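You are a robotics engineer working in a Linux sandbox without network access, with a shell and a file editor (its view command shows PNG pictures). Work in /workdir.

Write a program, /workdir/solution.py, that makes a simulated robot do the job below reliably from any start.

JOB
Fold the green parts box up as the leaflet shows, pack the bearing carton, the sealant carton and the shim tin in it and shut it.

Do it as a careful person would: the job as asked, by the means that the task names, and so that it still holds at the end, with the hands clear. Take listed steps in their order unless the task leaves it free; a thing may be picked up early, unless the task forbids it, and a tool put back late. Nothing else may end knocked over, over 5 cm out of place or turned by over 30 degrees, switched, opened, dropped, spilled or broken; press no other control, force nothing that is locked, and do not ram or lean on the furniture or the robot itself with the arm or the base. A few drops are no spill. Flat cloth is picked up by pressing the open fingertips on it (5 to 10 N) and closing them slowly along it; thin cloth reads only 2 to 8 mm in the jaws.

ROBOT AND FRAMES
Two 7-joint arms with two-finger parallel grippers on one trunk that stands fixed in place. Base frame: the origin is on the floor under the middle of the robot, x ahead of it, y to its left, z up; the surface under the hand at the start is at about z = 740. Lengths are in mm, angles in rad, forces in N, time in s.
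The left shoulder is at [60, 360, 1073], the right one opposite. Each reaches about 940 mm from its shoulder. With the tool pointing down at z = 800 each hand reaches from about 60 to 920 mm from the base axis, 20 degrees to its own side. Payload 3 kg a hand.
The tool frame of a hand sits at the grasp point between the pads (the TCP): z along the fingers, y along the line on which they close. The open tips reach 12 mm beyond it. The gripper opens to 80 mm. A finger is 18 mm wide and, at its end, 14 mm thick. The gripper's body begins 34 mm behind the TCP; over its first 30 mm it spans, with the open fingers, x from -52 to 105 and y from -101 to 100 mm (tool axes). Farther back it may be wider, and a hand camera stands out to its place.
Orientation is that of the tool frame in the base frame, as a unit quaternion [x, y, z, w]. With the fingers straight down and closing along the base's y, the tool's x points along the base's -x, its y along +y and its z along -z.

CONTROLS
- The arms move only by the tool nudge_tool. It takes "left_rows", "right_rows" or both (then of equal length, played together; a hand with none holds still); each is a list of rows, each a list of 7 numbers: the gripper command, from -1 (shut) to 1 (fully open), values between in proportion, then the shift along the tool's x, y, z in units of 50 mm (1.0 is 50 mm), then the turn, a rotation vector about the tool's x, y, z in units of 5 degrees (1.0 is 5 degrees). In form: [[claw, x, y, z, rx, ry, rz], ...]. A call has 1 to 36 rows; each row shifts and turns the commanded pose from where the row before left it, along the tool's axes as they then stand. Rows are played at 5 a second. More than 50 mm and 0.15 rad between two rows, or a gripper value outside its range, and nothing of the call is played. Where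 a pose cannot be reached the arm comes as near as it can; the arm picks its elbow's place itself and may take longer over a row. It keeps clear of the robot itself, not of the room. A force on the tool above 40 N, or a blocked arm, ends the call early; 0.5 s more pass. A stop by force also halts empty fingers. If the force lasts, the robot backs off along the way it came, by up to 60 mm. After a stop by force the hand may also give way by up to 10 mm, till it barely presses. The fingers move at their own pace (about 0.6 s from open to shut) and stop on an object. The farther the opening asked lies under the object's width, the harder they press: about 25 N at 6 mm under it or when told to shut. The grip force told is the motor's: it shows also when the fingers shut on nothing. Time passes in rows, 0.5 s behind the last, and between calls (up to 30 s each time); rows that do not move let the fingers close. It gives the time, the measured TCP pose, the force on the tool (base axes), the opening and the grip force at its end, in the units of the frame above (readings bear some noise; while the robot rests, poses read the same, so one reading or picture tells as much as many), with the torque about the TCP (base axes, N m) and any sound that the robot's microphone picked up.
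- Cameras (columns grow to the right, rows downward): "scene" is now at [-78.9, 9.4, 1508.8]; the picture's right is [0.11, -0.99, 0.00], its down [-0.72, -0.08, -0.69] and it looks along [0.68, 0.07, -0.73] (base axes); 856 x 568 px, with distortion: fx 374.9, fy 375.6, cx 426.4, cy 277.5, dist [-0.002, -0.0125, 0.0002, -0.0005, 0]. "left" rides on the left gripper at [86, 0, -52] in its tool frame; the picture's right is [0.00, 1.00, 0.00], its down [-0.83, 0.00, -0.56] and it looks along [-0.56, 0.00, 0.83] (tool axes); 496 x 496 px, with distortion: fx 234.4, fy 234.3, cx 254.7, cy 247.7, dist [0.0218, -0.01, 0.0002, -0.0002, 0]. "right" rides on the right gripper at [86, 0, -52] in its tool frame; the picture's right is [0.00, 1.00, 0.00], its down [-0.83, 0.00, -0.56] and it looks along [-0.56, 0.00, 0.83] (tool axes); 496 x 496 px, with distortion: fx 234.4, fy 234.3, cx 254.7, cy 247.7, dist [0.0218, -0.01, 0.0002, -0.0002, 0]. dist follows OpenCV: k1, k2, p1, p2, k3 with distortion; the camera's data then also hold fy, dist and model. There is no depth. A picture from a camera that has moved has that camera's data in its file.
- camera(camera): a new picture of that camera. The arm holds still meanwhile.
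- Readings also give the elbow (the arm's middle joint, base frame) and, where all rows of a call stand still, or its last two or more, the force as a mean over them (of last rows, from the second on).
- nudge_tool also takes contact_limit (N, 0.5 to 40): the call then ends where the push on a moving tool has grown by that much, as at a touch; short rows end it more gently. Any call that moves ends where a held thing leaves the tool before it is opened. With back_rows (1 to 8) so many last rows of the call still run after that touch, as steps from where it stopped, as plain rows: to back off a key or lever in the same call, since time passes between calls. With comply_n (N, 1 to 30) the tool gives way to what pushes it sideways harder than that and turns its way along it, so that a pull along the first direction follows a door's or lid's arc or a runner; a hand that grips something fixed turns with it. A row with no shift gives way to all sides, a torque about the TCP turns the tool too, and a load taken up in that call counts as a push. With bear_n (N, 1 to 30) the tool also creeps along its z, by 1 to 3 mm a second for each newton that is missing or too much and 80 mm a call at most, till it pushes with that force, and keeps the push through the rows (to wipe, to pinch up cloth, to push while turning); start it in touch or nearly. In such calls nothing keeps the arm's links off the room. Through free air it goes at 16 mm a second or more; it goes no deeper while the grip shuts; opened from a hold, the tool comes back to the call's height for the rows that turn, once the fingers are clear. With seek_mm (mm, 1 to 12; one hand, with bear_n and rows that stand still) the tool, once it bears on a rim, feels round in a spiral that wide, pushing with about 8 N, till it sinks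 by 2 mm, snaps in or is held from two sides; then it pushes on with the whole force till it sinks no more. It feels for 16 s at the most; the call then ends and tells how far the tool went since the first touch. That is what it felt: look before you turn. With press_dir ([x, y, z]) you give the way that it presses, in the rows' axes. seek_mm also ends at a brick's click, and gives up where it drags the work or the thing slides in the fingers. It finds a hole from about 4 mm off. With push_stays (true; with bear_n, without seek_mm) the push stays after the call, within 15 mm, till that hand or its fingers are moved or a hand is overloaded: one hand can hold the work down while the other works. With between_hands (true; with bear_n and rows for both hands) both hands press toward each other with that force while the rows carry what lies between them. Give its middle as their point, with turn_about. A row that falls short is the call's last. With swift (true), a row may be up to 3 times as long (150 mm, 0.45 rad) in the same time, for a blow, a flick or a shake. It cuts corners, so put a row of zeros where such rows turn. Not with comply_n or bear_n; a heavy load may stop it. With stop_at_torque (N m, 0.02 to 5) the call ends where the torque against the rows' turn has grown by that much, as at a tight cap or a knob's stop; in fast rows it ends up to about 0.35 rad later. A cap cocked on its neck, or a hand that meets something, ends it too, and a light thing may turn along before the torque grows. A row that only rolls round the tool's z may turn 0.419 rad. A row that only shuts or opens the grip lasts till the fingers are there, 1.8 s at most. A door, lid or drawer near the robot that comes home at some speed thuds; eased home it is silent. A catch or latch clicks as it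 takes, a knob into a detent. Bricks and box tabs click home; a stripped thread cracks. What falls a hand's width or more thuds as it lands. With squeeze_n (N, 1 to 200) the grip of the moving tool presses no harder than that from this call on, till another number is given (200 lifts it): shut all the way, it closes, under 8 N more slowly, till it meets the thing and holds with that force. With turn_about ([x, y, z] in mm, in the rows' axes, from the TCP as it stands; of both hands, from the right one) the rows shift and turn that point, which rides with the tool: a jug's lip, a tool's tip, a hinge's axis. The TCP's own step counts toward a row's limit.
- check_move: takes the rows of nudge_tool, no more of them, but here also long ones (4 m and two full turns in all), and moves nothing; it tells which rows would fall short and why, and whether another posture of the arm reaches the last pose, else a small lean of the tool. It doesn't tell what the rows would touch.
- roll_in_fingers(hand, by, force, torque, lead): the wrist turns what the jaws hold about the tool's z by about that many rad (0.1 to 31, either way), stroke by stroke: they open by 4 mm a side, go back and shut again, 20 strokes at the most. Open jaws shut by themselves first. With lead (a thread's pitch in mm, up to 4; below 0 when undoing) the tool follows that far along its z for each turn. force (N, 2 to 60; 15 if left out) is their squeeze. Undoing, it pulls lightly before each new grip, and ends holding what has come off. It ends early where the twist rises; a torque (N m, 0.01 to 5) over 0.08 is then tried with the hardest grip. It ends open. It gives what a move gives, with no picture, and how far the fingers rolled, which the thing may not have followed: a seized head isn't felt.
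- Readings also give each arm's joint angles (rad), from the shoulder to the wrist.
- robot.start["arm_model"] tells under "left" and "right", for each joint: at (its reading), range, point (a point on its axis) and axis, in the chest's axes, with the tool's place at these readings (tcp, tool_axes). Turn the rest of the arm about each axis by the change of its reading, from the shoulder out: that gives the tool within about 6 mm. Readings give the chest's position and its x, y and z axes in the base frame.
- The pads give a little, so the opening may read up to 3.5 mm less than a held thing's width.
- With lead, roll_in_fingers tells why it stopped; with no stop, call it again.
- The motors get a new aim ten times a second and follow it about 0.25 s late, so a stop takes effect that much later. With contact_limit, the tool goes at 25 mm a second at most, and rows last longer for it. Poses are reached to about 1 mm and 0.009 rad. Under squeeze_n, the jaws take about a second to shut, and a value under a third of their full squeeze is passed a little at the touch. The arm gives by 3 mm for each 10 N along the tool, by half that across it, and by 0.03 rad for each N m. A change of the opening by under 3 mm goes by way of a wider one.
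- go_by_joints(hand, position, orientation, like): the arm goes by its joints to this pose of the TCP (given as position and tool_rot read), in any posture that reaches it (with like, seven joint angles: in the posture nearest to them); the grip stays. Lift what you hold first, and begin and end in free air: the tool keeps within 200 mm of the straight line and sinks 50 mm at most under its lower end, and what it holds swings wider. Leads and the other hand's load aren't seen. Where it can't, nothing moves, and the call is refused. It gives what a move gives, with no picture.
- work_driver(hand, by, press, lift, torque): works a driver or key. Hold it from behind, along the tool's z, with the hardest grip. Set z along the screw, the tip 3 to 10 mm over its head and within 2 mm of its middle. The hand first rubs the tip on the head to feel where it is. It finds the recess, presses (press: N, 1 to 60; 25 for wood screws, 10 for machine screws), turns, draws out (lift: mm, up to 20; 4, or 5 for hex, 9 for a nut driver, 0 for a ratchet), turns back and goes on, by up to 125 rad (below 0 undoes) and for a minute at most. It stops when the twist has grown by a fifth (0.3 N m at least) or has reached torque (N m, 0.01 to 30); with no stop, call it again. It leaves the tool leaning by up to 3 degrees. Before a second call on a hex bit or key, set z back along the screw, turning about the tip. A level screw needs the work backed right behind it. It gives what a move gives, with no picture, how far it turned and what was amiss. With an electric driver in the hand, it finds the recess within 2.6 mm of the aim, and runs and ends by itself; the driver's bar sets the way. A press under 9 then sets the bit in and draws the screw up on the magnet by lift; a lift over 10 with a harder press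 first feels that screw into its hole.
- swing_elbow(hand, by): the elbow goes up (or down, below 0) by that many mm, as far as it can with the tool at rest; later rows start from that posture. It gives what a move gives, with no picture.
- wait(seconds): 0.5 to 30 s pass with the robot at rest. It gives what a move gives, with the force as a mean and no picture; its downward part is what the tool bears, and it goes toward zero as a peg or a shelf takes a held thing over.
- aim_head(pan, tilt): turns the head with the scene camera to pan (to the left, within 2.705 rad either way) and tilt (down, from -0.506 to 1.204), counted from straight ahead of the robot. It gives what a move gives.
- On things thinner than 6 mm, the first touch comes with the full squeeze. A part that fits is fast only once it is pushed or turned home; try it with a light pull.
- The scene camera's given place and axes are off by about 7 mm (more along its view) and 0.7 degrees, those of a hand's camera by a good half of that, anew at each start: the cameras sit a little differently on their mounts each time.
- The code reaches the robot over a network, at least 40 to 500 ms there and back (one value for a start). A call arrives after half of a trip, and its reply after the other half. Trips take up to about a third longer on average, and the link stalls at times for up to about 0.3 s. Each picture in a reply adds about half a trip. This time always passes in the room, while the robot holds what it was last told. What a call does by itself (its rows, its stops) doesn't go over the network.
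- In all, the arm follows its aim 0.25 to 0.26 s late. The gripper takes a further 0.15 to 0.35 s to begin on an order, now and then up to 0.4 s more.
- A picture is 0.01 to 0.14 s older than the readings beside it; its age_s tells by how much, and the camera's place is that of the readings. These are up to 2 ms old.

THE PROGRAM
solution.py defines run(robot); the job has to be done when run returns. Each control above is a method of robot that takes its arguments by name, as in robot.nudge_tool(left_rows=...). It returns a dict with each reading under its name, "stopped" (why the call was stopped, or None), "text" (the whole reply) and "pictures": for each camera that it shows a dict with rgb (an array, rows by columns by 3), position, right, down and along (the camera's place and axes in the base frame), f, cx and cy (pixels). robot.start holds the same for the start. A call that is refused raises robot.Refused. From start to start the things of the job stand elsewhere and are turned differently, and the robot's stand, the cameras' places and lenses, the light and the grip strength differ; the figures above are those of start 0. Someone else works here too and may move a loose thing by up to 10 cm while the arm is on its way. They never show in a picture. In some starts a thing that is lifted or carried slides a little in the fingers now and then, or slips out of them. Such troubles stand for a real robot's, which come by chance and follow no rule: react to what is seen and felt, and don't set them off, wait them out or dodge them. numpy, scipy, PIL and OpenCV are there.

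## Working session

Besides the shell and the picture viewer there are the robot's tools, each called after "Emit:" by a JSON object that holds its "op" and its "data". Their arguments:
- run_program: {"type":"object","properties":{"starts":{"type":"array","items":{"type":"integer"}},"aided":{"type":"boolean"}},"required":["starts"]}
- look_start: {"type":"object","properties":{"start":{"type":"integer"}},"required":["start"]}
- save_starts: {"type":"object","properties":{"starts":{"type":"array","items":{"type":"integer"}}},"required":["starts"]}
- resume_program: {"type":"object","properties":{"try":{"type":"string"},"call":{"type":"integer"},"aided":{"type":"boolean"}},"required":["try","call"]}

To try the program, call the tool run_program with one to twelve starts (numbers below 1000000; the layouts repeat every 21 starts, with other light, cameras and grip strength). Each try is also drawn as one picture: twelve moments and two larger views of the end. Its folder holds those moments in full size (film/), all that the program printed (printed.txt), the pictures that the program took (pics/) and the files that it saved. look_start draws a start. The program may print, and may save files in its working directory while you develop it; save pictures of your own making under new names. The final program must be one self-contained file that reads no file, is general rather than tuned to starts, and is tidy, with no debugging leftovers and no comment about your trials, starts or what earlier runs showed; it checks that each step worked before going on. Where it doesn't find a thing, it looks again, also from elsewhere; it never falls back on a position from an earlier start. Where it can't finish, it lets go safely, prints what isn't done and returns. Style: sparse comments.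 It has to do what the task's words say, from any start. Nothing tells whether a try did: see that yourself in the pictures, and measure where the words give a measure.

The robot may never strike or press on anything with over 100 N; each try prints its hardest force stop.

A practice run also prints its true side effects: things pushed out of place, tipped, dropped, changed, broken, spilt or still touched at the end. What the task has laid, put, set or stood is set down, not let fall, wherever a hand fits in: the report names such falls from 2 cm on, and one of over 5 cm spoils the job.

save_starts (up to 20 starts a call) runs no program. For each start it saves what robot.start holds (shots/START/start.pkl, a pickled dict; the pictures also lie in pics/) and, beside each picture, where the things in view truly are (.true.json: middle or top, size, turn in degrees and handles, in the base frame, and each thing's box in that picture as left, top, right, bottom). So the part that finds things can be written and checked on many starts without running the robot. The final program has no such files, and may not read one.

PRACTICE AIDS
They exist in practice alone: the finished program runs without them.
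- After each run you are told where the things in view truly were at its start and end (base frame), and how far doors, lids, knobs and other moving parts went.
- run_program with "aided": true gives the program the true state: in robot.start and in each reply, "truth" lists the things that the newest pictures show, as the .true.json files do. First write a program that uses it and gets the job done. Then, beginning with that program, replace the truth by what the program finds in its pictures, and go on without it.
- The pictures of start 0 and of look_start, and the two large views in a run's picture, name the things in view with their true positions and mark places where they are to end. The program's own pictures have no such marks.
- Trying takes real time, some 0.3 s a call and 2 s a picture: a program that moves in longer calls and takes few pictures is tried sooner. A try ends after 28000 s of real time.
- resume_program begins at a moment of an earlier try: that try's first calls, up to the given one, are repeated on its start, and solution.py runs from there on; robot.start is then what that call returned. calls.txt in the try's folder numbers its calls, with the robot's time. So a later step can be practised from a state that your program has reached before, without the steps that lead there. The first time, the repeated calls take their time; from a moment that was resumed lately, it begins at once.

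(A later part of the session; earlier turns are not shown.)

```bash
cd /workdir && cat src/a_core.py src/b_see.py
```

```text
import re
from contextlib import suppress
from functools import cache
from itertools import product

import cv2
import numpy as np
from scipy.ndimage import map_coordinates
from scipy.optimize import least_squares
from scipy.spatial import ConvexHull
from scipy.spatial.transform import Rotation as Rot

TABLE = 740.0
TIP = 12.5
HANDS = ('left', 'right')
SHOULDER = {'left': np.array([60.0, 360.0]), 'right': np.array([60.0, -360.0])}
YAW_MID = {'left': -65.0, 'right': 65.0}
DOWN = Rot.from_quat([0, 1, 0, 0])
UP = np.array([0.0, 0.0, 1.0])


class Trouble(Exception):
    """The job can't go on."""


class Miss(Exception):
    """This go at a step has failed; it may be tried again."""


def vec(*a):
    return np.array(a, float)


def turn(axis, deg):
    return Rot.from_rotvec(np.radians(deg) * np.asarray(axis, float))


def wrap(deg, mid=0.0, span=360.0):
    return (deg - mid + span / 2) % span - span / 2 + mid


def cosd(deg):
    return np.cos(np.radians(deg))


def sind(deg):
    return np.sin(np.radians(deg))


def inward(hand, p):
    way = np.append(SHOULDER[hand] - p[:2], 0)
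    return way / np.linalg.norm(way)


def drawn_in(hand, p, radius=760):
    return p + inward(hand, p) * max(np.linalg.norm(p[:2] - SHOULDER[hand]) - radius, 0)


def attitude(yaw, lean=(0, 0)):
    """Fingers down, turned by yaw, with the wrist leant toward the level vector lean (degrees)."""
    return turn((-lean[1], lean[0], 0), 1) * turn(UP, yaw) * DOWN


def yaw_and_lean(hand, R):
    back = -R.apply(UP)
    side = np.hypot(back[0], back[1])
    lean = back[:2] / max(side, 1e-9) * np.degrees(np.arctan2(side, back[2]))
    x = (attitude(0, lean) * DOWN.inv()).inv().apply(-R.apply([1, 0, 0]))
    return wrap(np.degrees(np.arctan2(x[1], x[0])), YAW_MID[hand]), lean


def tip_drop(R, width=0):
    """How far the lowest corner of the fingers lies under the TCP."""
    return max(-R.apply([x, y, TIP])[2] for x in (-9, 9) for y in (-width / 2 - 14, width / 2 + 14))


class Frame:
    """Level frame on the table. For the box: u across, v toward the lid, origin under the floor's middle."""

    def __init__(self, x, y, yaw):
        self.origin = vec(x, y, TABLE)
        self.yaw = yaw
        self.R = turn(UP, yaw)

    def point(self, u, v, z=0):
        return self.origin + self.R.apply([u, v, z])

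    def way(self, u, v, z=0):
        return self.R.apply([u, v, z])

    def local(self, p):
        return self.R.inv().apply(p - self.origin)

    def tool(self, yaw, lean_u=0, lean_v=0):
        return self.R * attitude(yaw, (lean_u, lean_v))


class Arms:
    """Moves the hands through poses given in the base frame."""

    def __init__(self, robot):
        self.robot = robot
        self.reply = robot.start
        self.width = {h: float(np.clip(self.opening(h), 0, 80)) for h in HANDS}
        self.aim = {h: self.pose(h) for h in HANDS}
        self.readings = {h: 1 for h in HANDS}
        self.clicks = 0

    def note(self, reply):
        self.reply = reply
        self.clicks += (reply.get('heard') or '').count('click')

    def pose(self, hand):
        return vec(*self.reply[hand + '_position']), Rot.from_quat(self.reply[hand + '_tool_rot'])

    def force(self, hand):
        return vec(*self.reply.get(hand + '_mean force', self.reply[hand + '_force']))

    def opening(self, hand):
        return self.reply[hand + '_grip_width']

    def plan(self, paths, step):
        """Cut the paths into equally many short steps (position, orientation, opening)."""
        trail = {h: [(*self.aim[h], self.width[h])] for h in paths}
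        for goals in zip(*paths.values()):
            legs = [(h, p - trail[h][-1][0], (trail[h][-1][1].inv() * R).as_rotvec(), w) for h, (p, R, *w) in zip(paths, goals)]
            n = int(np.ceil(max(max(1, np.linalg.norm(d) / step - 1e-6, np.linalg.norm(spin) / 0.14) for _, d, spin, _ in legs)))
            for h, d, spin, w in legs:
                p0, R0, w0 = trail[h][-1]
                trail[h] += [(p0 + d * i / n, R0 * Rot.from_rotvec(spin * i / n), w[0] if w else w0) for i in range(1, n + 1)]
        return trail

    def play(self, paths, step=40, press=None, free=False, **options):
        """paths: for each hand equally many (position, orientation[, opening]). True if all was played."""
        trail = self.plan(paths, step)
        first = next(iter(paths))
        if press is not None:
            options['press_dir'] = self.aim[first][1].inv().apply(press).tolist()
        for i in range(0, len(trail[first]) - 1, 36):
            parts = {h: trail[h][i:i + 37] for h in paths}
            rows = {h + '_rows': [[float(x) for x in (w / 40 - 1, *R0.inv().apply(p - p0) / 50, *np.degrees((R0.inv() * R).as_rotvec()) / 5)]
                                  for (p0, R0, _), (p, R, w) in zip(part, part[1:])] for h, part in parts.items()}
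            self.note(self.robot.nudge_tool(**rows, **options))
            text = self.reply['text']
            cut = bool(self.reply['stopped']) or 'out of reach' in text
            for h, part in parts.items():
                self.aim[h], self.width[h] = part[-1][:2], part[-1][2]
                if cut and 'as much as was asked' not in text:
                    self.aim[h], self.readings[h] = self.pose(h), 0
                elif cut or 'bear_n' in options:
                    self.aim[h], self.readings[h] = (self.pose(h)[0], self.aim[h][1]), 0
                elif free and np.linalg.norm(self.force(h)) < 2.5:
                    self.resync(h)
            row = re.search(r'stopped in row (\d+).{0,20}the held thing left', text)
            if row and i + int(row[1]) < len(trail[first]) - 1:
                return self.play({h: trail[h][i + int(row[1]) + 1:] for h in paths}, 49, press, free, **options)
            if cut:
                return bool(row)
        return True

    def resync(self, hand):
        """In free air the readings scatter about the commanded pose, so their mean is taken for it."""
        self.readings[hand] = min(self.readings[hand] + 1, 4)
        (p, R), (p1, R1), k = self.aim[hand], self.pose(hand), 1 / self.readings[hand]
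        self.aim[hand] = (p + k * (p1 - p), R * Rot.from_rotvec(k * (R.inv() * R1).as_rotvec()))

    def must(self, paths, **options):
        if not self.play(paths, **options):
            raise Miss

    def go(self, hand, p, R=None, width=None, **options):
        R = self.aim[hand][1] if R is None else R
        return self.play({hand: [(p, R, self.width[hand] if width is None else width)]}, **options)

    def shift(self, hand, d, **options):
        return self.go(hand, self.aim[hand][0] + d, **options)

    def stay(self, hand, rows=3, width=None, **options):
        return self.play({hand: [(*self.aim[hand], self.width[hand] if width is None else width)] * rows}, **options)

    def grip(self, hand, width, squeeze=200):
        """Set the fingers and wait till they stand still."""
        for _ in range(6):
            before = self.opening(hand)
            self.stay(hand, 4, width, squeeze_n=squeeze)
            now = self.opening(hand)
            if abs(now - width) < 1.5 or abs(now - before) < 0.5:
                break
        return now

    def wait(self, seconds):
        self.note(self.robot.wait(seconds=seconds))

    def flight(self, hand, p, R, width, over):
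        p0, R0 = self.aim[hand]
        a, b = (vec(q[0], q[1], max(q[2], TABLE + TIP + over)) for q in (p0, p))
        (yaw0, lean0), (yaw1, lean1) = yaw_and_lean(hand, R0), yaw_and_lean(hand, R)
        path = [(a, R0, self.width[hand])]
        for t in (1 / 3, 2 / 3, 1):
            path.append((a + t * (b - a), attitude(yaw0 + t * (yaw1 - yaw0), lean0 + t * (lean1 - lean0)), width))
        return path + [(p, R, width)]

    def fly(self, goals, over=95, slack=4, step=48):
        """Up, across and down to the goals (position, orientation, opening) of one hand or both."""
        off = np.inf
        for attempt in range(3):
            if off < 15:
                for h in goals:
                    self.aim[h], self.readings[h] = (self.pose(h)[0], self.aim[h][1]), 1
            self.play({h: [goal] if off < 15 else self.flight(h, *goal, over) for h, goal in goals.items()}, step, free=True)
            if self.reply['stopped'] and 'force' in self.reply['stopped']:
                break
            off = max(np.linalg.norm(self.pose(h)[0] - goal[0]) for h, goal in goals.items())
            if off < slack + attempt:
                return
        raise Miss

    def retire(self, hand, p):
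        """Take the open hand to a place high over the bench, by its joints if the wrist has wound up."""
        if abs(self.reply[hand + '_joint angles'][4]) < 1.5:
            with suppress(Miss):
                return self.fly({hand: (p, attitude(0), 80)}, 180, 40)
        self.shift(hand, max(TABLE + 200 - self.aim[hand][0][2], 5) * UP, width=80)
        with suppress(self.robot.Refused):
            self.note(self.robot.go_by_joints(hand=hand, position=p.tolist(), orientation=[0, 1, 0, 0], like=[0, 0.3, 0, 1.9, 0, 1, 0]))
        self.aim[hand], self.readings[hand] = self.pose(hand), 1

    def touch(self, hand, d, force=3):
        """Creep along d; True if something was met."""
        return not self.shift(hand, d, step=1.5, contact_limit=force)

    def lean_on(self, hand, force):
        """Press down harder, to about this force. The arm gives outward under load, so it is drawn in as well."""
        f = self.force(hand)
        more = max(force - f[2], 0)
        self.shift(hand, np.append(f[:2] / 5, -more / 2.1) + 0.1 * more * inward(hand, self.aim[hand][0]), step=1)


def mirrored(half):
    return half + [(-u, v) for u, v in half[::-1]]


def cut_pattern():
    """The flat blank. For each panel: its parent, a point on its crease, the way it runs from there, its outline."""
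    panels = {
        'floor': (None, (0, 0), (0, 1), mirrored([(91.5, -96.5), (91.5, 96.5)])),
        'front': ('floor', (0, -96.5), (0, -1), mirrored([(92.5, -96.5), (92.5, -149.5)])),
        'top': ('front', (0, -149.5), (0, -1), mirrored([(88.5, -149.5), (88.5, -156.2)])),
        'inner': ('top', (0, -156.2), (0, -1), mirrored([(87.2, -156.2), (87.2, -207.6), (66, -207.6), (66, -210.6), (34, -210.6), (34, -207.6)])),
        'back': ('floor', (0, 96.5), (0, 1), mirrored([(92.5, 96.5), (92.5, 149.6)])),
        'lid': ('back', (0, 149.6), (0, 1), mirrored([(87.4, 149.6), (87.4, 332.5)])),
        'flap': ('lid', (0, 332.5), (0, 1), mirrored([(82, 332.5), (70, 376.6)])),
    }
    for su in (-1, 1):
        panels['side', su] = ('floor', (su * 91.5, 0), (su, 0), [(su * u, v) for u, v in ((91.5, -93), (144.1, -93), (144.1, 93), (91.5, 93))])
        wing = (87.4, 156), (102.4, 161), (117.4, 178), (131.4, 206), (131.4, 308), (87.4, 325)
        panels['wing', su] = ('lid', (su * 87.4, 0), (su, 0), [(su * u, v) for u, v in wing])
        for sv in (-1, 1):
            ear = (95, 93), (142.3, 93), (142.3, 134), (131.7, 153.2), (95, 153.2)
            panels['ear', su, sv] = (('side', su), (0, sv * 93), (0, sv), [(su * u, sv * v) for u, v in ear])
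    return panels


class Card:
    """The blank as hinged panels. A state is x, y, yaw and then each crease's angle."""
    PANELS = cut_pattern()
    NAMES = list(PANELS)

    def __init__(self):
        self.planes, samples = [], []
        for k, (_, crease, way, outline) in enumerate(self.PANELS.values()):
            outline = np.array(outline, float)
            self.planes.append(ConvexHull(outline).equations)
            sense = np.sign(cv2.contourArea(outline.astype(np.float32), True))
            for a, b in zip(outline, np.roll(outline, -1, axis=0)):
                length = np.linalg.norm(b - a)
                along = (b - a) / length
                out = sense * vec(along[1], -along[0])
                for t in np.linspace(2.5, length - 2.5, int(length / 5)) * (length > 10):
                    p = a + t * along
                    samples += [(k, (*p, z), (*along, 0), (*out, 0), (0, 0, z - 1.5), not self.covers(p + 0.5 * out)) for z in (0, 3)] if length > 10 else []
        self.panel, self.point, self.along, self.out, self.face, self.cut = map(np.array, zip(*samples))

    def covers(self, p):
        return any(cv2.pointPolygonTest(np.float32(outline), tuple(p), False) > 0 for *_, outline in self.PANELS.values())

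    def place(self, state):
        Rs, ts = [turn(UP, state[2]).as_matrix()], [vec(*state[:2], TABLE)]
        for (parent, crease, way, _), angle in zip(list(self.PANELS.values())[1:], state[3:]):
            k, R, pivot = self.NAMES.index(parent), turn((way[1], -way[0], 0), angle).as_matrix(), vec(*crease, 1.5)
            Rs.append(Rs[k] @ R)
            ts.append(ts[k] + Rs[k] @ (pivot - R @ pivot))
        return np.array(Rs), np.array(ts)

    def points(self, state, pick, offset=0):
        Rs, ts = self.place(state)
        return np.einsum('nij,nj->ni', Rs[self.panel[pick]], self.point[pick] + offset) + ts[self.panel[pick]]

    def visible(self, state, view, pick, anywhere=False):
        """Those of the picked rim points at which the camera should see the green end."""
        Rs, ts = self.place(state)
        eyes = np.einsum('kji,kj->ki', Rs, view.position - ts)
        sight = eyes[self.panel[pick]] - self.point[pick]
        span = np.linalg.norm(sight, axis=1)
        facing = (sight * self.face[pick]).sum(axis=1) > 0.1 * span
        cut_shows = self.cut[pick] & (3 * view.picture['f'] * (sight * self.out[pick]).sum(axis=1) > 0.8 * span ** 2)
        pick, cut_shows = pick[facing], cut_shows[facing]

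        def met(offset, nearest):
            P, hits = self.points(state, pick, offset), np.zeros(len(pick), bool)
            for k, (R, t, eye, planes) in enumerate(zip(Rs, ts, eyes, self.planes)):
                Q = (P - t) @ R
                share = (1.5 - Q[:, 2]) / (eye[2] - Q[:, 2] + 1e-9)
                hit = Q[:, :2] + share[:, None] * (eye[:2] - Q[:, :2])
                hits |= (self.panel[pick] != k) & (share > nearest) & (share < 1) & ((hit @ planes[:, :2].T + planes[:, 2]).max(axis=1) < 1.5)
            return hits
        out = self.out[pick]
        bare = ~met(3.5 * out, -np.inf) | (cut_shows & ~met(2 * out - self.face[pick], -0.002))
        return pick[bare & ~met(0, 0.002) & (anywhere | view.shows(self.points(state, pick)))]


class View:
    def __init__(self, camera, picture, mount):
        self.camera, self.picture, self.mount = camera, picture, mount
        self.position = vec(*picture['position'])
        self.axes = np.array([picture[k] for k in ('right', 'down', 'along')], float)
        self.rgb = cv2.GaussianBlur(np.float32(picture['rgb']), (0, 0), 0.7)
        # Hues are measured against the bench's wood, so that light and colour cast drop out.
        r, g, b = cv2.split(np.log(self.rgb + 8))
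        warm, yellow = r - g, g - b
        wood = (warm > 0.02) & (warm < 0.45) & (yellow > 0.15) & (yellow < 0.7)
        warm0, yellow0, light0 = [np.median(c[wood]) for c in (warm, yellow, g)] if wood.mean() > 0.02 else (0.15, 0.27, 5)
        warm, yellow, light = warm - warm0, yellow - yellow0, g - light0

        def over(*terms):
            return np.clip(0.5 + 6 * np.minimum.reduce(terms), 0, 1)
        self.green = np.clip(np.minimum((-warm - 0.12) / 0.3, (yellow + 0.3) / 0.15), 0, 1)
        orange = np.maximum(over(warm - 0.25, yellow - 0.02), over(warm - 0.11, yellow + 0.2 - 0.33 * warm, warm - yellow - 0.06))
        self.colours = {'orange': orange, 'red': over(warm - 0.16, 0.3 * warm - yellow - 0.21), 'blue': over(-warm - 0.2, -yellow - 0.38),
                        'white': over(-yellow - 0.12, 0.3 - np.abs(warm + 0.14), light + 0.5)}

    def rays(self, P):
        c = Rot.from_rotvec(np.radians(self.mount[3:])).apply((P - self.position) @ self.axes.T - self.mount[:3])
        return np.clip(c[:, :2] / np.maximum(c[:, 2:], 1e-3), -2, 2)

    def pixels(self, P):
        pic, (x, y) = self.picture, self.rays(P).T
        k1, k2, p1, p2, k3 = pic.get('dist', (0,) * 5)
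        r = x * x + y * y
        s = 1 + r * (k1 + r * (k2 + r * k3))
        return np.stack([pic['f'] * (x * s + 2 * p1 * x * y + p2 * (r + 2 * x * x)) + pic['cx'],
                         pic.get('fy', pic['f']) * (y * s + p1 * (r + 2 * y * y) + 2 * p2 * x * y) + pic['cy']], axis=1)

    def shows(self, P):
        """Within the picture and, for a hand's camera, not behind the open fingers."""
        (x, y), q = self.rays(P).T, self.pixels(P)
        inside = (q > 4).all(axis=1) & (q < vec(*self.green.shape[::-1]) - 5).all(axis=1) & (np.hypot(x, y) < 1.5)
        return inside & ((self.camera == 'scene') | (y < np.interp(np.abs(x), [0.32, 0.34, 0.68, 1.1], [0.88, 0.26, 0.26, 0.6])))

    def sample(self, image, q):
        return map_coordinates(image, [q[..., 1], q[..., 0]], order=1, mode='nearest')

    def border(self, q, normal, window):
        """How far along each normal the green ends (pixels); nan where it doesn't within the window."""
        steps = np.arange(-window - 2, window + 2.1, 0.5)
        line = q[:, None] + steps[:, None] * normal[:, None]
        green, tint = self.sample(self.green, line), self.sample(self.rgb[..., 1] - self.rgb[..., 0], line)
        drop = (tint[:, :-2] - tint[:, 2:])[:, 3:-3]
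        ends = (green[:, :-8] > 0.6) & (np.minimum(green[:, 6:-2], green[:, 8:]) < 0.4)
        ends &= (drop >= np.roll(drop, 1, axis=1)) & (drop >= np.roll(drop, -1, axis=1)) & (drop > 1.5)
        ends[:, [0, -1]] = False
        i, rows = np.argmin(np.where(ends, np.abs(steps[4:-4]), np.inf), axis=1), np.arange(len(q))
        a, b, c = drop[rows, i - 1], drop[rows, i], drop[rows, (i + 1) % drop.shape[1]]
        return np.where(ends[rows, i], steps[4:-4][i] + 0.25 * (a - c) / np.minimum(a - 2 * b + c, -1e-6), np.nan)


class BoxFinder:
    """Fits the hinged panels to the rims of the green in the pictures."""

    def __init__(self):
        self.card = Card()
        self.state = np.zeros(2 + len(Card.NAMES))

    def index(self, name):
        return 2 + Card.NAMES.index(name)

    def __getitem__(self, name):
        return self.state[self.index(name)]

    def __setitem__(self, name, angle):
        self.state[self.index(name)] = angle

    def match(self, state, view, window, pick=None):
        card = self.card
        pick = card.visible(state, view, np.arange(len(card.cut)) if pick is None else pick)
        q = view.pixels(card.points(state, pick))
        along = view.pixels(card.points(state, pick, card.along[pick])) - q
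        normal = np.stack([along[:, 1], -along[:, 0]], axis=1) / np.linalg.norm(along, axis=1, keepdims=True)
        normal *= np.sign(((view.pixels(card.points(state, pick, card.out[pick])) - q) * normal).sum(axis=1, keepdims=True))
        return pick, q, normal, view.border(q, normal, window)

    def search(self, views, reach, step, spin, turn_step):
        """Try a grid of places and turns for the one with green just inside the rims and none just outside."""
        card, state = self.card, self.state
        centre = Frame(*state[:3]).point(0, 85)
        shifts = np.array([(x, y, 0) for x, y in product(np.arange(-reach, reach + 1, step), repeat=2)], float)
        spins = np.arange(-spin, spin + 0.1, turn_step)
        score = np.zeros((len(spins), len(shifts)))
        for view in views:
            pick = card.visible(state, view, np.arange(len(card.cut)), anywhere=True)[::3]
            for sign, (i, angle) in product((1, -1), enumerate(spins)):
                P = turn(UP, angle).apply(card.points(state, pick, -sign * (step * 0.7 + 2) * card.out[pick]) - centre) + centre
                q = view.pixels((P + shifts[:, None]).reshape(-1, 3))
                score[i] += sign * view.sample(view.green, q).reshape(len(shifts), -1).sum(axis=1)
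        i, j = np.unravel_index(score.argmax(), score.shape)
        state[:2] = (centre + shifts[j] + turn(UP, spins[i]).apply(Frame(*state[:3]).origin - centre))[:2]
        state[2] += spins[i]

    def swing(self, views, names, options):
        """Set these creases to that of the options which the rims beyond them agree with best."""
        card, ks = self.card, [self.index(name) for name in names]
        state = self.state.copy()
        state[ks] += 10
        rim = np.flatnonzero(np.linalg.norm(card.points(state, slice(None)) - card.points(self.state, slice(None)), axis=1) > 1.5)
        options, scores = [self.state[ks], *options], []
        for state[ks] in options:
            scores.append(sum(np.nan_to_num(1 - (self.match(state, v, 3, rim)[3] / 3.5) ** 2, nan=-0.6).sum() for v in views))
        scores[0] += 3
        self.state[ks] = options[int(np.argmax(scores))]

    def refine(self, views, windows=(7, 4, 3, 3), mounts=()):
        """Least squares on the state, and on the cameras' mounts if these are given. Returns the share of the rim that fits."""
        n = len(self.state)
        x = prior = np.concatenate([self.state, np.zeros(6 * len(mounts))])
        spread = np.array([50, 50, 20] + [2.5 if abs(self[k]) > 0.5 and k != 'top' else 0.01 for k in Card.NAMES[1:]] + [3, 3, 3, 0.4, 0.4, 0.4] * len(mounts))
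        for window in windows:
            matches = []
            for view in views:
                pick, q, normal, off = self.match(x[:n], view, window)
                ok = np.isfinite(off)
                matches.append((view, pick[ok], q[ok] + off[ok, None] * normal[ok], normal[ok]))

            def errors(x):
                for mount, values in zip(mounts, x[n:].reshape(-1, 6)):
                    mount[:] = values
                P = self.card.points(x[:n], slice(None))
                return np.concatenate([((v.pixels(P[pick]) - q) * normal).sum(axis=1) for v, pick, q, normal in matches] + [(x - prior) / spread])
            x = least_squares(errors, x, bounds=(prior - 4 * spread, prior + 4 * spread), loss='soft_l1', f_scale=0.7, x_scale=spread, max_nfev=7).x
            errors(x)
        self.state = x[:n]
        seen = np.concatenate([np.abs(self.match(self.state, view, 2)[3]) < 1.4 for view in views])
        return seen.mean() if len(seen) > 40 else 0


THINGS = {'sealant carton': ((115, 32, 21), 'orange'), 'bearing carton': ((52, 52, 19), 'blue'), 'shim tin': ((53, 53, 19), 'red')}
BENCH = np.stack(np.meshgrid(np.arange(440, 1100, 4.0), np.arange(-520, 760, 4.0), [TABLE], indexing='ij'), axis=-1)[:, :, 0]


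def from_above(view, image, height=0):
    """The image laid onto a level plane over the bench; nan where the view doesn't reach."""
    P = BENCH.reshape(-1, 3) + height * UP
    return np.where(view.shows(P), view.sample(image, view.pixels(P)), np.nan).reshape(BENCH.shape[:2])


def outline(name, margin, n=28):
    """Points round a thing's top; for the tin, round its label."""
    ring = np.stack([cosd(np.arange(n) * 360 / n), sind(np.arange(n) * 360 / n)], axis=1)
    if name == 'shim tin':
        return ring * (22 + margin)
    return ring / np.abs(ring).max(axis=1, keepdims=True) * (vec(*THINGS[name][0][:2]) / 2 + margin)


def likeness(view, name, poses, floor, margin):
    """How well the thing's colours fill its top and end at its rim, for each (x, y, yaw); 1 at best."""
    (_, _, height), colour = THINGS[name]
    own = view.colours[colour]
    body = own if name == 'shim tin' else np.maximum(own, view.colours['white'])
    c, s = cosd(poses[:, 2:]), sind(poses[:, 2:])

    def read(image, points, z):
        x, y = poses[:, :1] + c * points[:, 0] - s * points[:, 1], poses[:, 1:2] + s * points[:, 0] + c * points[:, 1]
        P = np.stack([x, y, np.full_like(x, TABLE + floor + z)], axis=-1).reshape(-1, 3)
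        return np.where(view.shows(P), view.sample(image, view.pixels(P)), 0.4 * (image is body)).reshape(x.shape)
    inner, outer = outline(name, -margin), outline(name, margin)
    beyond = np.minimum(read(body, outer, 0), read(body, outer, height))
    filled = np.mean([read(body, inner, z) for z in ([height, height, 3] if name == 'sealant carton' else [height])], axis=(0, 2))
    tint = read(own, np.concatenate([inner * 0.5, inner * 0.85]), height).mean(axis=1)
    return (filled - beyond.mean(axis=1)) * np.minimum(tint / 0.2, 1)


def find_thing(view, name, floor=0):
    """(likeness, x, y, yaw) of the best match for the thing in this view."""
    (length, width, height), colour = THINGS[name]
    tinted = cv2.blur(np.nan_to_num(from_above(view, view.colours[colour], floor + height)), (9, 9)) > 0.12
    yaws = [0] if name == 'shim tin' else np.arange(0, 90 if length == width else 180, 12)
    seeds = np.array([(x, y, yaw) for x, y, _ in BENCH[::2, ::2][tinted[::2, ::2]] for yaw in yaws])
    found = [(0, 0, 0, 0)]
    if len(seeds):
        scores = np.concatenate([likeness(view, name, part, floor, 5) for part in np.array_split(seeds, len(seeds) // 4000 + 1)])
        while len(found) < 4 and scores.max() > 0.3:
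            best = seeds[scores.argmax()]
            scores[np.linalg.norm(seeds[:, :2] - best[:2], axis=1) < 40] = 0
            for shift, spin, margin in ((3, 3, 4), (1, 1.5, 2)):
                poses = best + np.array(list(product(range(-4, 5), range(-4, 5), range(-4, 5) if len(yaws) > 1 else [0]))) * (shift, shift, spin)
                fine, wide = likeness(view, name, poses, floor, margin), likeness(view, name, poses, floor, 3.5)
                best = np.average(poses, axis=0, weights=np.exp(40 * (fine + wide - (fine + wide).max())))
            found.append((wide.max(), *best))
    return max(found)


def room_map(views, box):
    """How far each spot of the bench is from anything big and white or green that isn't the blank: the leaflets."""
    maps = np.array([from_above(v, np.maximum(v.colours['white'], v.green)) for v in views])
    solid = np.nansum(maps, axis=0) > 0.5 * np.maximum(np.isfinite(maps).sum(axis=0), 1)
    u, v, _ = box.local(BENCH.reshape(-1, 3)).T
    solid &= ((np.abs(u) > 160) | (v < -225) | (v > 392)).reshape(solid.shape) & (BENCH[..., 0] > 800)
    _, labels, stats, _ = cv2.connectedComponentsWithStats(cv2.morphologyEx(np.uint8(solid), cv2.MORPH_OPEN, np.ones((7, 7))))
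    return 4 * cv2.distanceTransform(np.uint8((labels == 0) | (stats[labels, 4] < 300)), cv2.DIST_L2, 3).clip(0, 500)


class Eyes:
    def __init__(self, robot):
        self.robot = robot
        self.mounts = {camera: np.zeros(6) for camera in (*HANDS, 'scene')}

    def views(self, *cameras):
        return [View(c, self.robot.camera(camera=c)['pictures'][c], self.mounts[c]) for c in cameras]
```

```bash
cd /workdir && cat src/c_fold.py
```

```text
FINGER = np.array([(x, y * max(14, 14 - (z + 7) * 2 / 3), z) for x in (-9, 9) for y in (-1, 1) for z in np.arange(TIP, -26, -2)])
BLANK_PLACE = Frame(640, 130, -2)
TRAY_PLACE = Frame(640, -35, -3)


class Pusher:
    """Poses of the shut fingers at a crease: r is measured outward from it, z up from the table."""

    def __init__(self, origin, out, along, R, drift=0):
        self.origin, self.out, self.along, self.R, self.drift = origin, out, along, R, drift

    def pose(self, r, z, roll=15, skew=0, corner=1):
        Q = turn(np.cross(UP, self.along), roll) * turn(np.cross(self.along, self.out), skew)
        side = corner * 14 * self.along
        return self.origin + r * self.out + z * UP + side - Q.apply(side - 9 * self.out - TIP * UP), Q * self.R, 0

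    def on_flap(self, length, angle):
        r = length - 10
        if angle < 75:
            p, R, _ = self.pose(length * cosd(angle) - 2, length * sind(angle) - 12)
        else:
            p, R, _ = self.pose(r * cosd(angle), 1.5 + r * sind(angle) - 1.5 * cosd(angle))
        return p + np.interp(angle, [55, 90], [0, self.drift]) * self.along, R, 0


def arc(start, end, step=7):
    return np.linspace(start, end, int(abs(end - start) / step) + 2)[1:]


def between(a, b, t):
    return Frame(*(a.origin + t * (b.origin - a.origin))[:2], a.yaw + t * (b.yaw - a.yaw))


class Folder:
    """Sees and folds the box."""

    def __init__(self, arms, eyes):
        self.arms, self.eyes = arms, eyes
        self.fit = BoxFinder()

    @property
    def box(self):
        return Frame(*self.fit.state[:3])

    def find_blank(self):
        """Find the flat blank, and calibrate both hand cameras on it from three sides. Returns those views."""
        arms, eyes, fit = self.arms, self.eyes, self.fit
        for attempt in range(3):
            if attempt:
                arms.fly({h: (vec(500, s * (200 + 120 * attempt), 1040), attitude(0), 80) for h, s in zip(HANDS, (1, -1))})
            for mount in eyes.mounts.values():
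                mount[:] = 0
            views = eyes.views('scene', *HANDS)
            fit.state[:3] = 700, 200, 0
            fit.search(views, 260 + 60 * attempt, 20, 42 + 24 * attempt, 6)
            fit.search(views, 18, 6, 6, 2)
            lid, front = np.minimum(self.box.point(-20, 240), (660, 560, TABLE)), np.minimum(self.box.point(-20, -150), (660, 80, TABLE))
            views = []
            for yaw, height in ((0, 230), (80, 160), (150, 200)):
                arms.fly({'left': (lid + height * UP, attitude(-yaw), 80), 'right': (front + height * UP, attitude(yaw), 80)}, slack=40)
                views += eyes.views(*HANDS)
            fit.search(views, 18, 6, 6, 2)
            if fit.refine(views, (16, 11, 7, 5, 4, 3), [eyes.mounts[h] for h in HANDS]) > 0.7:
                return views
        raise Trouble('the flat box was not found')

    def look(self, *creases):
        """Measure the box's place and angles; the named creases may have turned far."""
        fit, tall = self.fit, self.fit['back'] > 0.5 or 'lid' in creases
        known = fit.state.copy()
        for attempt in range(3):
            fit.state = known.copy()
            spots = [('left', (-140, 200, 290), 0), ('right', (-140, -110, 290), 0)] if tall else [('left', (0, 235, 220), -90), ('right', (0, -110, 220), 90)]
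            self.part()
            for hand, (u, v, z), yaw in spots[::-1] if self.box.local(self.arms.aim['right'][0])[1] > 50 else spots:
                p = drawn_in(hand, self.box.point(u + 20 * attempt, v, z + 35 * attempt))
                with suppress(Miss):
                    self.arms.fly({hand: (p, self.box.tool(yaw), 80)}, z - 30, 40)
            views = self.eyes.views(*HANDS)
            if attempt:
                fit.search(views + self.eyes.views('scene'), 140, 14, 30, 5)
            if self.measure(views, creases) > 0.6:
                return
        raise Trouble('the box is no longer seen as it should be')

    def part(self):
        """Take the lifted hands apart, so that they can rise and turn freely."""
        aim = self.arms.aim
        short = 270 - (aim['left'][0] - aim['right'][0])[1]
        if short > 10:
            self.arms.play({h: [(aim[h][0] + vec(0, short * share, 0), aim[h][1])] for h, share in zip(HANDS, (0.3, -0.7))}, free=True)

    def measure(self, views, creases):
        fit = self.fit
        for _ in range(2):
            fit.search(views, 24, 6, 10, 2)
            fit.refine(views, (7, 4))
            for name in creases:
                if name == 'inner':
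                    fit.swing(views, ('front', 'top', 'inner'), [(90, 89, 91), (35, 17, 6), *product(range(30, 75, 4), (30, 55), (45, 60, 75))])
                elif name == 'front':
                    fit.swing(views, ('front', 'top', 'inner'), [(0, 0, 0), *product(range(3, 75, 3), [17], [6])])
                elif name == 'lid':
                    fit.swing(views, ('back', 'lid'), [(a, b - a) for a, b in product(range(0, 91, 6), range(0, 184, 3)) if -7 < b - a < min(2 * a, 97)])
                else:
                    fit.swing(views, [name], np.arange(-20 if name[0] == 'ear' else 0, 125, 5))
            quality = fit.refine(views, (5, 3, 3))
            if quality > 0.8:
                break
        return quality

    def back_off(self):
        arms = self.arms
        for hand in HANDS:
            if arms.width[hand] < 1.5 < arms.opening(hand):
                arms.grip(hand, 40)
            arms.shift(hand, max(TABLE + 130 - arms.aim[hand][0][2], 20) * UP, free=True)

    def achieve(self, what, done, act, *creases, tries=6):
        """Act and look, till it is done."""
        for _ in range(tries):
            if done():
                return
            try:
                act()
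            except Miss:
                self.back_off()
            self.look(*creases)
        if not done():
            raise Trouble(what + ' did not work')

    def near(self, place, distance, spin):
        return np.linalg.norm(self.box.origin - place.origin) < distance and abs(self.box.yaw - place.yaw) < spin

    def hold(self, hand, u, v, R, force=28, draw=0.1):
        """Pin the card to the table with the fingertips."""
        arms, drop = self.arms, tip_drop(R)
        arms.fly({hand: (self.box.point(u, v, drop + 12), R, 0)})
        p = self.box.point(u, v, drop + 1.5)
        arms.go(hand, p, R, step=4.5)
        # The arm gives outward under load; drawing it in cancels that.
        path = [(p + draw * force * inward(hand, p) * min(i / 4, 1), R) for i in range(9)]
        arms.play({hand: path}, press=-UP, bear_n=force, push_stays=True)
        if arms.force(hand)[2] < force / 2:
            raise Miss

    def let_go(self, hand):
        p, R = self.arms.aim[hand]
        self.arms.play({hand: [(p + 15 * UP, R), (p + 95 * UP, R)]}, free=True)

    def prise(self, hand, pusher, length, height, force):
        """Lift a flat flap by its edge: one corner of the fingertip starts it, the other steps under."""
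        arms = self.arms
        arms.fly({hand: pusher.pose(length + 7, 8, 0, 5, -1)})
        arms.play({hand: [pusher.pose(length + 6, 2, 0, 5, -1)]}, step=3, free=True)
        arms.play({hand: [pusher.pose(length + 5, 0, 0, 5, -1), pusher.pose(length, 0, 0, 5, -1)]}, step=2.5)

        def reach(z):
            return np.sqrt(length ** 2 - z ** 2)
        path = [pusher.pose(length, 0, 0, 5, -1)] * 6
        path += [pusher.pose(reach(z), z, np.degrees(np.arcsin(z / 28)), 5, -1) for z in np.linspace(0, 7.2, 7)[1:]]
        path += [pusher.pose(reach(7.2), 7.2, 15, skew, -1) for skew in (2.5, 0)]
        path += [pusher.pose(reach(7.2), 0, 15, skew) for skew in (-2.5, -5)]
        path += [pusher.pose(reach(z), z - 7.2, 15, -5) for z in np.linspace(9, height, 16)]
        self.bear_along(hand, pusher, path, force)

    def heave(self, hand, pusher, length, start, end, force, under=1.5):
        """Take a flap that stands a little off the table further up, with the finger well under its edge."""
        arms = self.arms
        clear = (arms.aim[hand][0] - pusher.pose(length + 4, 0)[0]) @ pusher.out
        arms.play({hand: [(arms.aim[hand][0] - min(clear, 0) * pusher.out, arms.aim[hand][1])]}, step=8, free=True)
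        arms.play({hand: [pusher.pose(length + 4, under + 4), pusher.pose(length + 2, under)]}, step=8, free=True)
        path = [pusher.pose(length * cosd(a), under + length * (sind(a) - sind(start))) for a in np.linspace(start, end, 20)]
        arms.play({hand: path[:1]}, step=2)
        self.bear_along(hand, pusher, path[:1] * 6 + path[1:], force)

    def bear_along(self, hand, pusher, path, force):
        self.arms.play({hand: path}, press=-pusher.out, bear_n=force)
        if (path[-1][0] - self.arms.pose(hand)[0]) @ pusher.out > 32:
            raise Miss

    def lift_flap(self, hand, pusher, length, angle):
        """Bring a flap up to about 55 degrees, or the finger to one that stands so already."""
        if angle < 9:
            self.prise(hand, pusher, length, 0.66 * length, 8.5)
        else:
            self.arms.fly({hand: pusher.pose(length + 6, 20)})
        if angle < 42:
            self.heave(hand, pusher, length, max(angle - 3, 14), 55, 6.8)

    def fold_flap(self, hand, pusher, length, angle, top):
        """Card springs back to about 0.6 of its bend, so the flap is held well past upright for a while."""
        arms = self.arms
        self.lift_flap(hand, pusher, length, angle)
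        arms.play({hand: [pusher.on_flap(length, a) for a in arc(56, top)]}, step=12)
        arms.wait(7)
        arms.play({hand: [pusher.on_flap(length, a) for a in arc(top, 75, 10)] + [pusher.on_flap(length, 50)]})
        arms.shift(hand, 55 * UP, free=True)

    def carry(self):
        """Take the blank by its two ends and slide it to where both hands reach all of it."""
        arms, box, goal = self.arms, self.box, BLANK_PLACE

        def ends(box, gap, z):
            goals = {}
            for hand, u, v, yaw in (('left', 40, 386 + gap, -90), ('right', -40, -219 - gap, 90)):
                R = box.tool(yaw, -15)
                goals[hand] = (box.point(u, v, z + tip_drop(R)), R, 0)
            return goals
        arms.fly(ends(box, 9, 10))
        arms.play({h: [g] for h, g in ends(box, 9, 2).items()}, step=4, free=True)
        arms.play({h: [ends(box, 7, 0.2)[h], ends(box, -2.5, 0.2)[h]] for h in HANDS}, step=3)
        n = int(np.linalg.norm(goal.origin - box.origin) / 12 + abs(goal.yaw - box.yaw) / 2) + 2
        arms.must({h: [ends(between(box, goal, t), -2.5, 0.2)[h] for t in np.linspace(0, 1, n)[1:]] for h in HANDS})
        arms.play({h: [ends(goal, 5, 0.5)[h]] for h in HANDS}, step=3)
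        self.fit.state[:3] = *goal.origin[:2], goal.yaw
        arms.play({h: [ends(goal, 8, 95)[h]] for h in HANDS}, free=True)

    def place_blank(self):
        self.achieve('sliding the blank into reach', lambda: self.near(BLANK_PLACE, 25, 9), self.carry)

    def fold_side(self, su):
        self.place_blank()
        box, fit = self.box, self.fit
        hand, other = HANDS if su > 0 else HANDS[::-1]
        R = box.tool(-180 if su > 0 else 0)
        self.arms.fly({hand: (box.point(su * 160, su * 60, 110), R, 0)})
        if su > 0:
            self.hold(other, -30, -48, box.tool(0, 0, -20))
        else:
            self.hold(other, 30, 42, box.tool(-180, 14, 17), draw=0.16)
        self.fold_flap(hand, Pusher(box.point(su * 91.5, su * 25), box.way(su, 0), box.way(0, su), R, 20), 53, fit['side', su], 163)
        fit['side', su], fit['ear', su, 1], fit['ear', su, -1] = 87, -14, -14
        self.let_go(other)

    def fold_ear(self, hand, su, sv, top):
        box, arms = self.box, self.arms
        R = box.tool(0, 0, sv * 20)
        hull = (box.R.inv() * R).apply(FINGER)

        def at(angle, height, spare=0):
            finger = hull[hull[:, 2] + tip_drop(R) + min(height, 18) < 54]
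            swing = turn(UP, su * sv * angle)
            out = swing.apply([su, 0, 0])
            p = vec(su * 91.5, sv * 93, height + tip_drop(R)) + 42 * swing.apply([0, sv, 0])
            return box.point(*(p + (1.5 + spare - (finger @ out).min()) * out)), R, 0
        arms.fly({hand: at(-15, 14, 22)})
        arms.play({hand: [at(a, np.interp(a, [20, 100], [14, 18])) for a in arc(-15, top, 10)]}, contact_limit=10)
        arms.wait(4)
        path = [at(a, np.interp(a, [110, top], [14, 18])) for a in arc(top, 60, 10)]
        if sv < 0:
            # Bending the ear draws the side wall outward, so that is nudged upright again.
            path += [(box.point(su * u, v, 18 + tip_drop(R)), R) for u, v in ((114, -122), (114, -76), (103, -76), (99, -76), (99, -76), (110, -76))]
        arms.play({hand: path + [(path[-1][0] + 75 * UP, R)]}, step=14, free=True)
        self.fit['ear', su, sv] = 84

    def fold_ears(self, sv):
        self.place_blank()
        box = self.box
        hand, other = HANDS if sv > 0 else HANDS[::-1]
        self.arms.fly({hand: (box.point(0, sv * 150, 120), box.tool(0, 0, sv * 20), 0)})
        self.hold(other, 0, -180 if sv > 0 else 135, box.tool(sv * 90, 0, -sv * 10), 24)
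        for su in (1, -1):
            if self.fit['ear', su, sv] < 72:
                self.fold_ear(hand, su, sv, 146)
        self.let_go(other)

    def raise_front(self):
        box, arms, fit = self.box, self.arms, self.fit
        arms.fly({'right': (box.point(0, -230, 110), box.tool(90), 0)})
        self.hold('left', 0, 50, box.tool(0), 22)
        pusher = Pusher(box.point(0, -96.5), box.way(0, -1), box.way(-1, 0), box.tool(90))
        if fit['front'] < 9:
            self.prise('right', pusher, 111, 72, 4)
        self.heave('right', pusher, 111, 13, 55, 3.5, 6)
        arms.play({'right': [pusher.pose(110 * cosd(a) - 1.5, 110 * sind(a) - 20) for a in arc(56, 102, 5)]})
        arms.play({'right': [pusher.pose(110 * cosd(a), 110 * sind(a) - 20) for a in arc(100, 45, 8)] + [pusher.pose(105, 100)]})
        fit['front'], fit['top'], fit['inner'] = 40, 17, 6
        self.let_go('left')

    def astride(self, s, z, w=56, lean=0):
        """The right hand over the front wall: its inner pad stands s inside the crease, that fingertip z over the table."""
        R = self.box.tool(0, 0, -lean)
        return self.box.point(0, -96.5 + s, z) - R.apply([0, w / 2, TIP]), R, w

    def roll_front(self):
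        """One finger rolls the inner wall over the ears, and the jaws draw both walls together."""
        arms, fit, at = self.arms, self.fit, self.astride
        arms.clicks = 0
        arms.fly({'right': at(-110, 100)})
        self.hold('left', 0, 125, self.box.tool(-90, 0, 12), 24)
        if fit['top'] + fit['inner'] < 60:
            path = [at(-105, 60)] + [at(108 * cosd(180 - a) - 16, 108 * sind(a) - 14) for a in arc(50, 90, 8)]
            path += [at(42 * cosd(a) - 10, 57 + 42 * sind(a)) for a in arc(80, 35, 10)] + [at(33, 72), at(40, 65), at(42, 58), at(39, 51), at(32, 44)]
        else:
            # The wall is hooked over already: the outer finger raises it first.
            path = [at(-70, 85, 76, 30), at(-20, 64, 76, 30), at(62, 78, 76, 30)] + [at(36, 63, 44, 30)] * 5 + [at(32, 44, 44)]
        fit['front'], fit['top'], fit['inner'] = 50, 35, 60
        # Spiralling in keeps the narrow top steep, so that the tabs pass over the floor.
        arms.must({'right': path + [at(25, 38), at(19, 34), at(19, 34)]}, step=7)
        for s, z, w, narrower in ((23, 33, 56, 44), (22, 31, 44, 33), (21, 28, 33, 23), (15, 24, 23, 14)):
            arms.go('right', *at(s, z, w), step=5)
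            if arms.grip('right', narrower) > max(narrower + 5, 26):
                raise Miss
        self.let_go('left')

    def lock_front(self):
        """With both walls pinched, the palm presses on their top till the tabs click home."""
        arms, fit, at = self.arms, self.fit, self.astride
        if fit['front'] < 80:
            self.roll_front()
        else:
            arms.fly({'right': at(22, 24, 36)})
        for z, squeeze in ((17, 8), (19, 16), (22, 200)):
            arms.go('right', at(3.5, z, 0)[0])
            if arms.grip('right', 0, squeeze) < 11:
                break
        else:
            raise Miss
        arms.grip('right', 0, 8)
        arms.go('right', at(3.5, 9, 0)[0], step=3)
        for force in (20, 30, 34, 35.5, 35.5, 35.5):
            arms.lean_on('right', force)
            arms.wait(0.5 if force < 32 else 3)
            if arms.clicks >= 2:
                self.seat_front()
                break
        fit['front'], fit['top'], fit['inner'] = 90, 89, 91
        for su in (-1, 1):
            fit['side', su], fit['ear', su, -1] = 89.5, 90
        arms.go('right', at(3.5, 14, 0)[0], step=4)
        self.release_front(60)

    def seat_front(self):
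        """The pinch holds the inner wall back, so the last of the way is pressed with the jaws loose."""
        arms = self.arms
        arms.go('right', self.astride(3.5, 14, 0)[0], step=4)
        arms.grip('right', 16)
        arms.go('right', self.astride(3.5, 9, 0)[0], step=3)
        for force in (25, 32, 34.5, 34.5):
            arms.lean_on('right', force)
            arms.wait(0.5 if force < 33 else 5)

    def release_front(self, width):
        self.arms.grip('right', width)
        self.arms.shift('right', 90 * UP, free=True)

    def drag(self):
        """Pull the tray by its front wall till the lid lies in reach of both hands."""
        box, arms, goal = self.box, self.arms, TRAY_PLACE
        arms.fly({'right': (box.point(0, -93, 75 + TIP), box.tool(0), 36)})
        arms.must({'right': [(box.point(0, -93, 22 + TIP), box.tool(0))]}, step=12, contact_limit=12)
        if not 6 < arms.grip('right', 0) < 13:
            raise Miss
        arms.must({'right': [(goal.point(0, -93, 22 + TIP), goal.tool(0))]}, step=15)
        self.fit.state[:3] = *goal.origin[:2], goal.yaw
        self.release_front(44)

    def place_tray(self, distance=18):
        self.achieve('pulling the tray into reach', lambda: self.near(TRAY_PLACE, distance, 5.5), self.drag)

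    def fold_wing(self, su):
        self.place_tray()
        box, angle = self.box, self.fit['wing', su]
        hand, other = HANDS if su > 0 else HANDS[::-1]
        R = box.tool(-180 if su > 0 else 0)
        self.arms.fly({'left': (box.point(100, 370, 130), box.tool(-180), 0)})
        if su > 0:
            self.hold(other, -48, 228, box.tool(0, -10, -21))
        else:
            self.arms.fly({'right': (box.point(-160, 150, 110), R, 0)})
            self.hold(other, 45, 285, box.tool(-180, 20, 20), draw=0.16)
        pusher = Pusher(box.point(su * 87.4, 256 + su * 24), box.way(su, 0), box.way(0, su), R, 10)
        self.fold_flap(hand, pusher, 44, angle, 160 if angle < 70 else 162)
        self.fit['wing', su] = 90
        self.let_go(other)

    def fold_tuck(self):
        """The flap is bent no further than needed: its spring is what holds the lid shut."""
        self.place_tray()
        box, arms = self.box, self.arms
        arms.fly({'left': (box.point(0, 400, 110), box.tool(-90), 0)})
        self.hold('right', 0, 194, box.tool(0, 0, -20))
        pusher = Pusher(box.point(0, 332.5), box.way(0, 1), box.way(1, 0), box.tool(-90))
        self.lift_flap('left', pusher, 44.5, self.fit['flap'])
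        R = box.tool(-90, 0, 12)

        def at(a):
            return box.point(0, 332.5 + 34 * cosd(a) + 1.5 * sind(a), 1.5 + 34 * sind(a)) - R.apply([-9, 0, TIP]), R, 0
        arms.play({'left': [pusher.on_flap(44.5, 68)] + [at(a) for a in arc(72, 112)]}, step=12)
        arms.wait(4)
        arms.play({'left': [at(a) for a in arc(112, 40, 10)]})
        arms.shift('left', 70 * UP, free=True)
        self.fit['flap'] = 65
        self.let_go('right')

    def hold_tray(self):
        """Press the tray down with the right palm across both side walls."""
        arms, R = self.arms, self.box.tool(90, 0, -15)
        p = self.box.point(0, -62, 54.5) - R.apply([20, 0, -34])
        arms.fly({'right': (p + 14 * UP, R, 0)})
        arms.go('right', p + 4 * UP, step=3)
        arms.touch('right', -8 * UP, 2)
        arms.stay('right', 9, press=-UP, bear_n=24, push_stays=True)

    def raise_back(self):
        """Lift the lid by its flap, kept taut so that the back wall's crease gives and not the lid's."""
        box, arms, fit = self.box, self.arms, self.fit
        start, bend = fit['back'] + fit['lid'], fit['flap'] + 4

        def pinch(angle, r=30):
            span = np.interp(angle, [0, 25, 70], [236, 235.5, 234.8])
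            flap = angle + min(bend, np.interp(angle, [0, 50, 91], [70, 56, 16]))
            way = vec(0, 96.5, 1.5) + span * vec(0, cosd(angle), sind(angle)) + r * vec(0, cosd(flap), sind(flap))
            return box.point(*way), box.tool(0, 0, 90 - flap)
        arms.fly({'left': (*pinch(start, 75), 32)}, 95 + 4 * start)
        self.hold_tray()
        arms.play({'left': [pinch(start)]}, step=10)
        if not 0.8 < arms.grip('left', 0) < 7:
            raise Miss
        arms.play({'left': [pinch(a) for a in arc(start, 91, 4)]})
        arms.wait(8)
        arms.play({'left': [pinch(a) for a in arc(91, 34, 4)]})
        arms.grip('left', 40)
        arms.play({'left': [pinch(34, 110)]}, free=True)
        fit['back'], fit['lid'] = 34, 0
        self.let_go('right')

    def fold(self):
        """Steps 2 to 7 of the leaflet."""
        fit = self.fit
        self.place_blank()
        for su in (-1, 1):
            self.achieve('folding a side up', lambda: fit['side', su] > 80, lambda: self.fold_side(su), ('side', su))
        for sv in (1, -1):
            self.achieve('folding the ears in', lambda: min(fit['ear', su, sv] for su in (-1, 1)) >= 72, lambda: self.fold_ears(sv),
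                         ('ear', -1, sv), ('ear', 1, sv))
        self.achieve('raising the front wall', lambda: fit['front'] > 28, self.raise_front, 'front')
        self.achieve('locking the front wall', lambda: fit['front'] > 83 and self.arms.clicks >= 2, self.lock_front, 'inner')
        for su in (-1, 1):
            self.achieve('folding a wing up', lambda: fit['wing', su] > 84, lambda: self.fold_wing(su), ('wing', su))
        self.achieve('folding the flap up', lambda: fit['flap'] > 52, self.fold_tuck, 'flap')
        self.achieve('raising the back wall', lambda: fit['back'] + fit['lid'] > 26, self.raise_back, 'lid', 'flap')

    def on_lid(self, angle, reach=None):
        """The open left hand with its nearer finger on the lid; angle 0 is flat open, 180 shut."""
        wall = min(angle - max(self.fit['lid'], 0) - 6, 90) if angle < 140 else 90
        near = np.interp(angle, [150, 156, 162], [82.5, 78, 84]) / cosd(min(180 - angle, 89))
        reach = reach or min(np.interp(angle, [75, 100], [172, 155]), near)
        R = self.box.tool(0, 0, np.interp(angle, [45, 90], [35, 25]))
        normal = self.box.way(0, sind(angle), -cosd(angle))
        p = self.box.point(0, 96.5 + 53.1 * cosd(wall) + reach * cosd(angle), 1.5 + 53.1 * sind(wall) + reach * sind(angle))
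        return p + (1.5 + max(0, -R.apply([0, 14, 0]) @ normal)) * normal - R.apply([0, -54, TIP]), R, 80

    def on_tuck(self, angle, tuck, reach):
        """The shut right fingers on the lid's flap."""
        R, way = self.box.tool(90, 0, -25), angle + tuck
        p = vec(0, 96.5, 54.6) + 183 * vec(0, cosd(angle), sind(angle)) + reach * vec(0, cosd(way), sind(way)) + 1.5 * vec(0, sind(way), -cosd(way))
        return self.box.point(*p) - R.apply([-9, 0, TIP]), R, 0

    def shut_lid(self):
        """The left hand swings the lid over and ends with a finger behind the back wall; the right tucks the flap in."""
        box, arms, fit, lid = self.box, self.arms, self.fit, self.on_lid
        start, aside = np.clip(fit['back'] + fit['lid'] - 12, 25, 150), (box.point(0, -185, 110), box.tool(90, 0, -25), 0)
        arms.fly({'right': aside})
        arms.fly({'left': lid(start, 235 if start < 100 else None)}, 300)
        arms.play({'left': [lid(a) for a in (start, *arc(start, max(start, 110), 5))]}, step=15)
        arms.must({'left': [lid(a) for a in arc(max(start, 110), 162, 2)]}, contact_limit=8)
        for tuck in (110, 114, 118):
            arms.play({'right': [self.on_tuck(162, a, np.interp(a, [60, 100], [32, 27])) for a in arc(-10, tuck, 8)]}, contact_limit=10)
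            shares = np.linspace(0, 1, 10)[1:]
            arms.play({'left': [lid(162 + 11 * t) for t in shares], 'right': [self.on_tuck(162 + 7 * t, tuck, 27 - 5 * t) for t in shares]})
            arms.play({'right': [aside]}, step=15)
            down = any(arms.go('left', *lid(182), step=1.5, contact_limit=12) for _ in range(3))
            arms.wait(10)
            # A flap that has missed lies on the front wall and holds the lid up.
            if down and arms.force('left')[2] < 6.5:
                break
            arms.play({'left': [lid(a) for a in arc(178, 162, 4)]})
        p, R = arms.aim['left']
        arms.play({'left': [(p + box.way(0, 20, 80), R), (p + box.way(0, 150, 190), R)]}, step=20, free=True)
        fit['back'], fit['lid'], fit['flap'] = 89, 92, 87

    def shut(self):
        self.achieve('shutting the lid', lambda: self.fit['back'] + self.fit['lid'] > 173, self.shut_lid, 'lid', tries=3)
```

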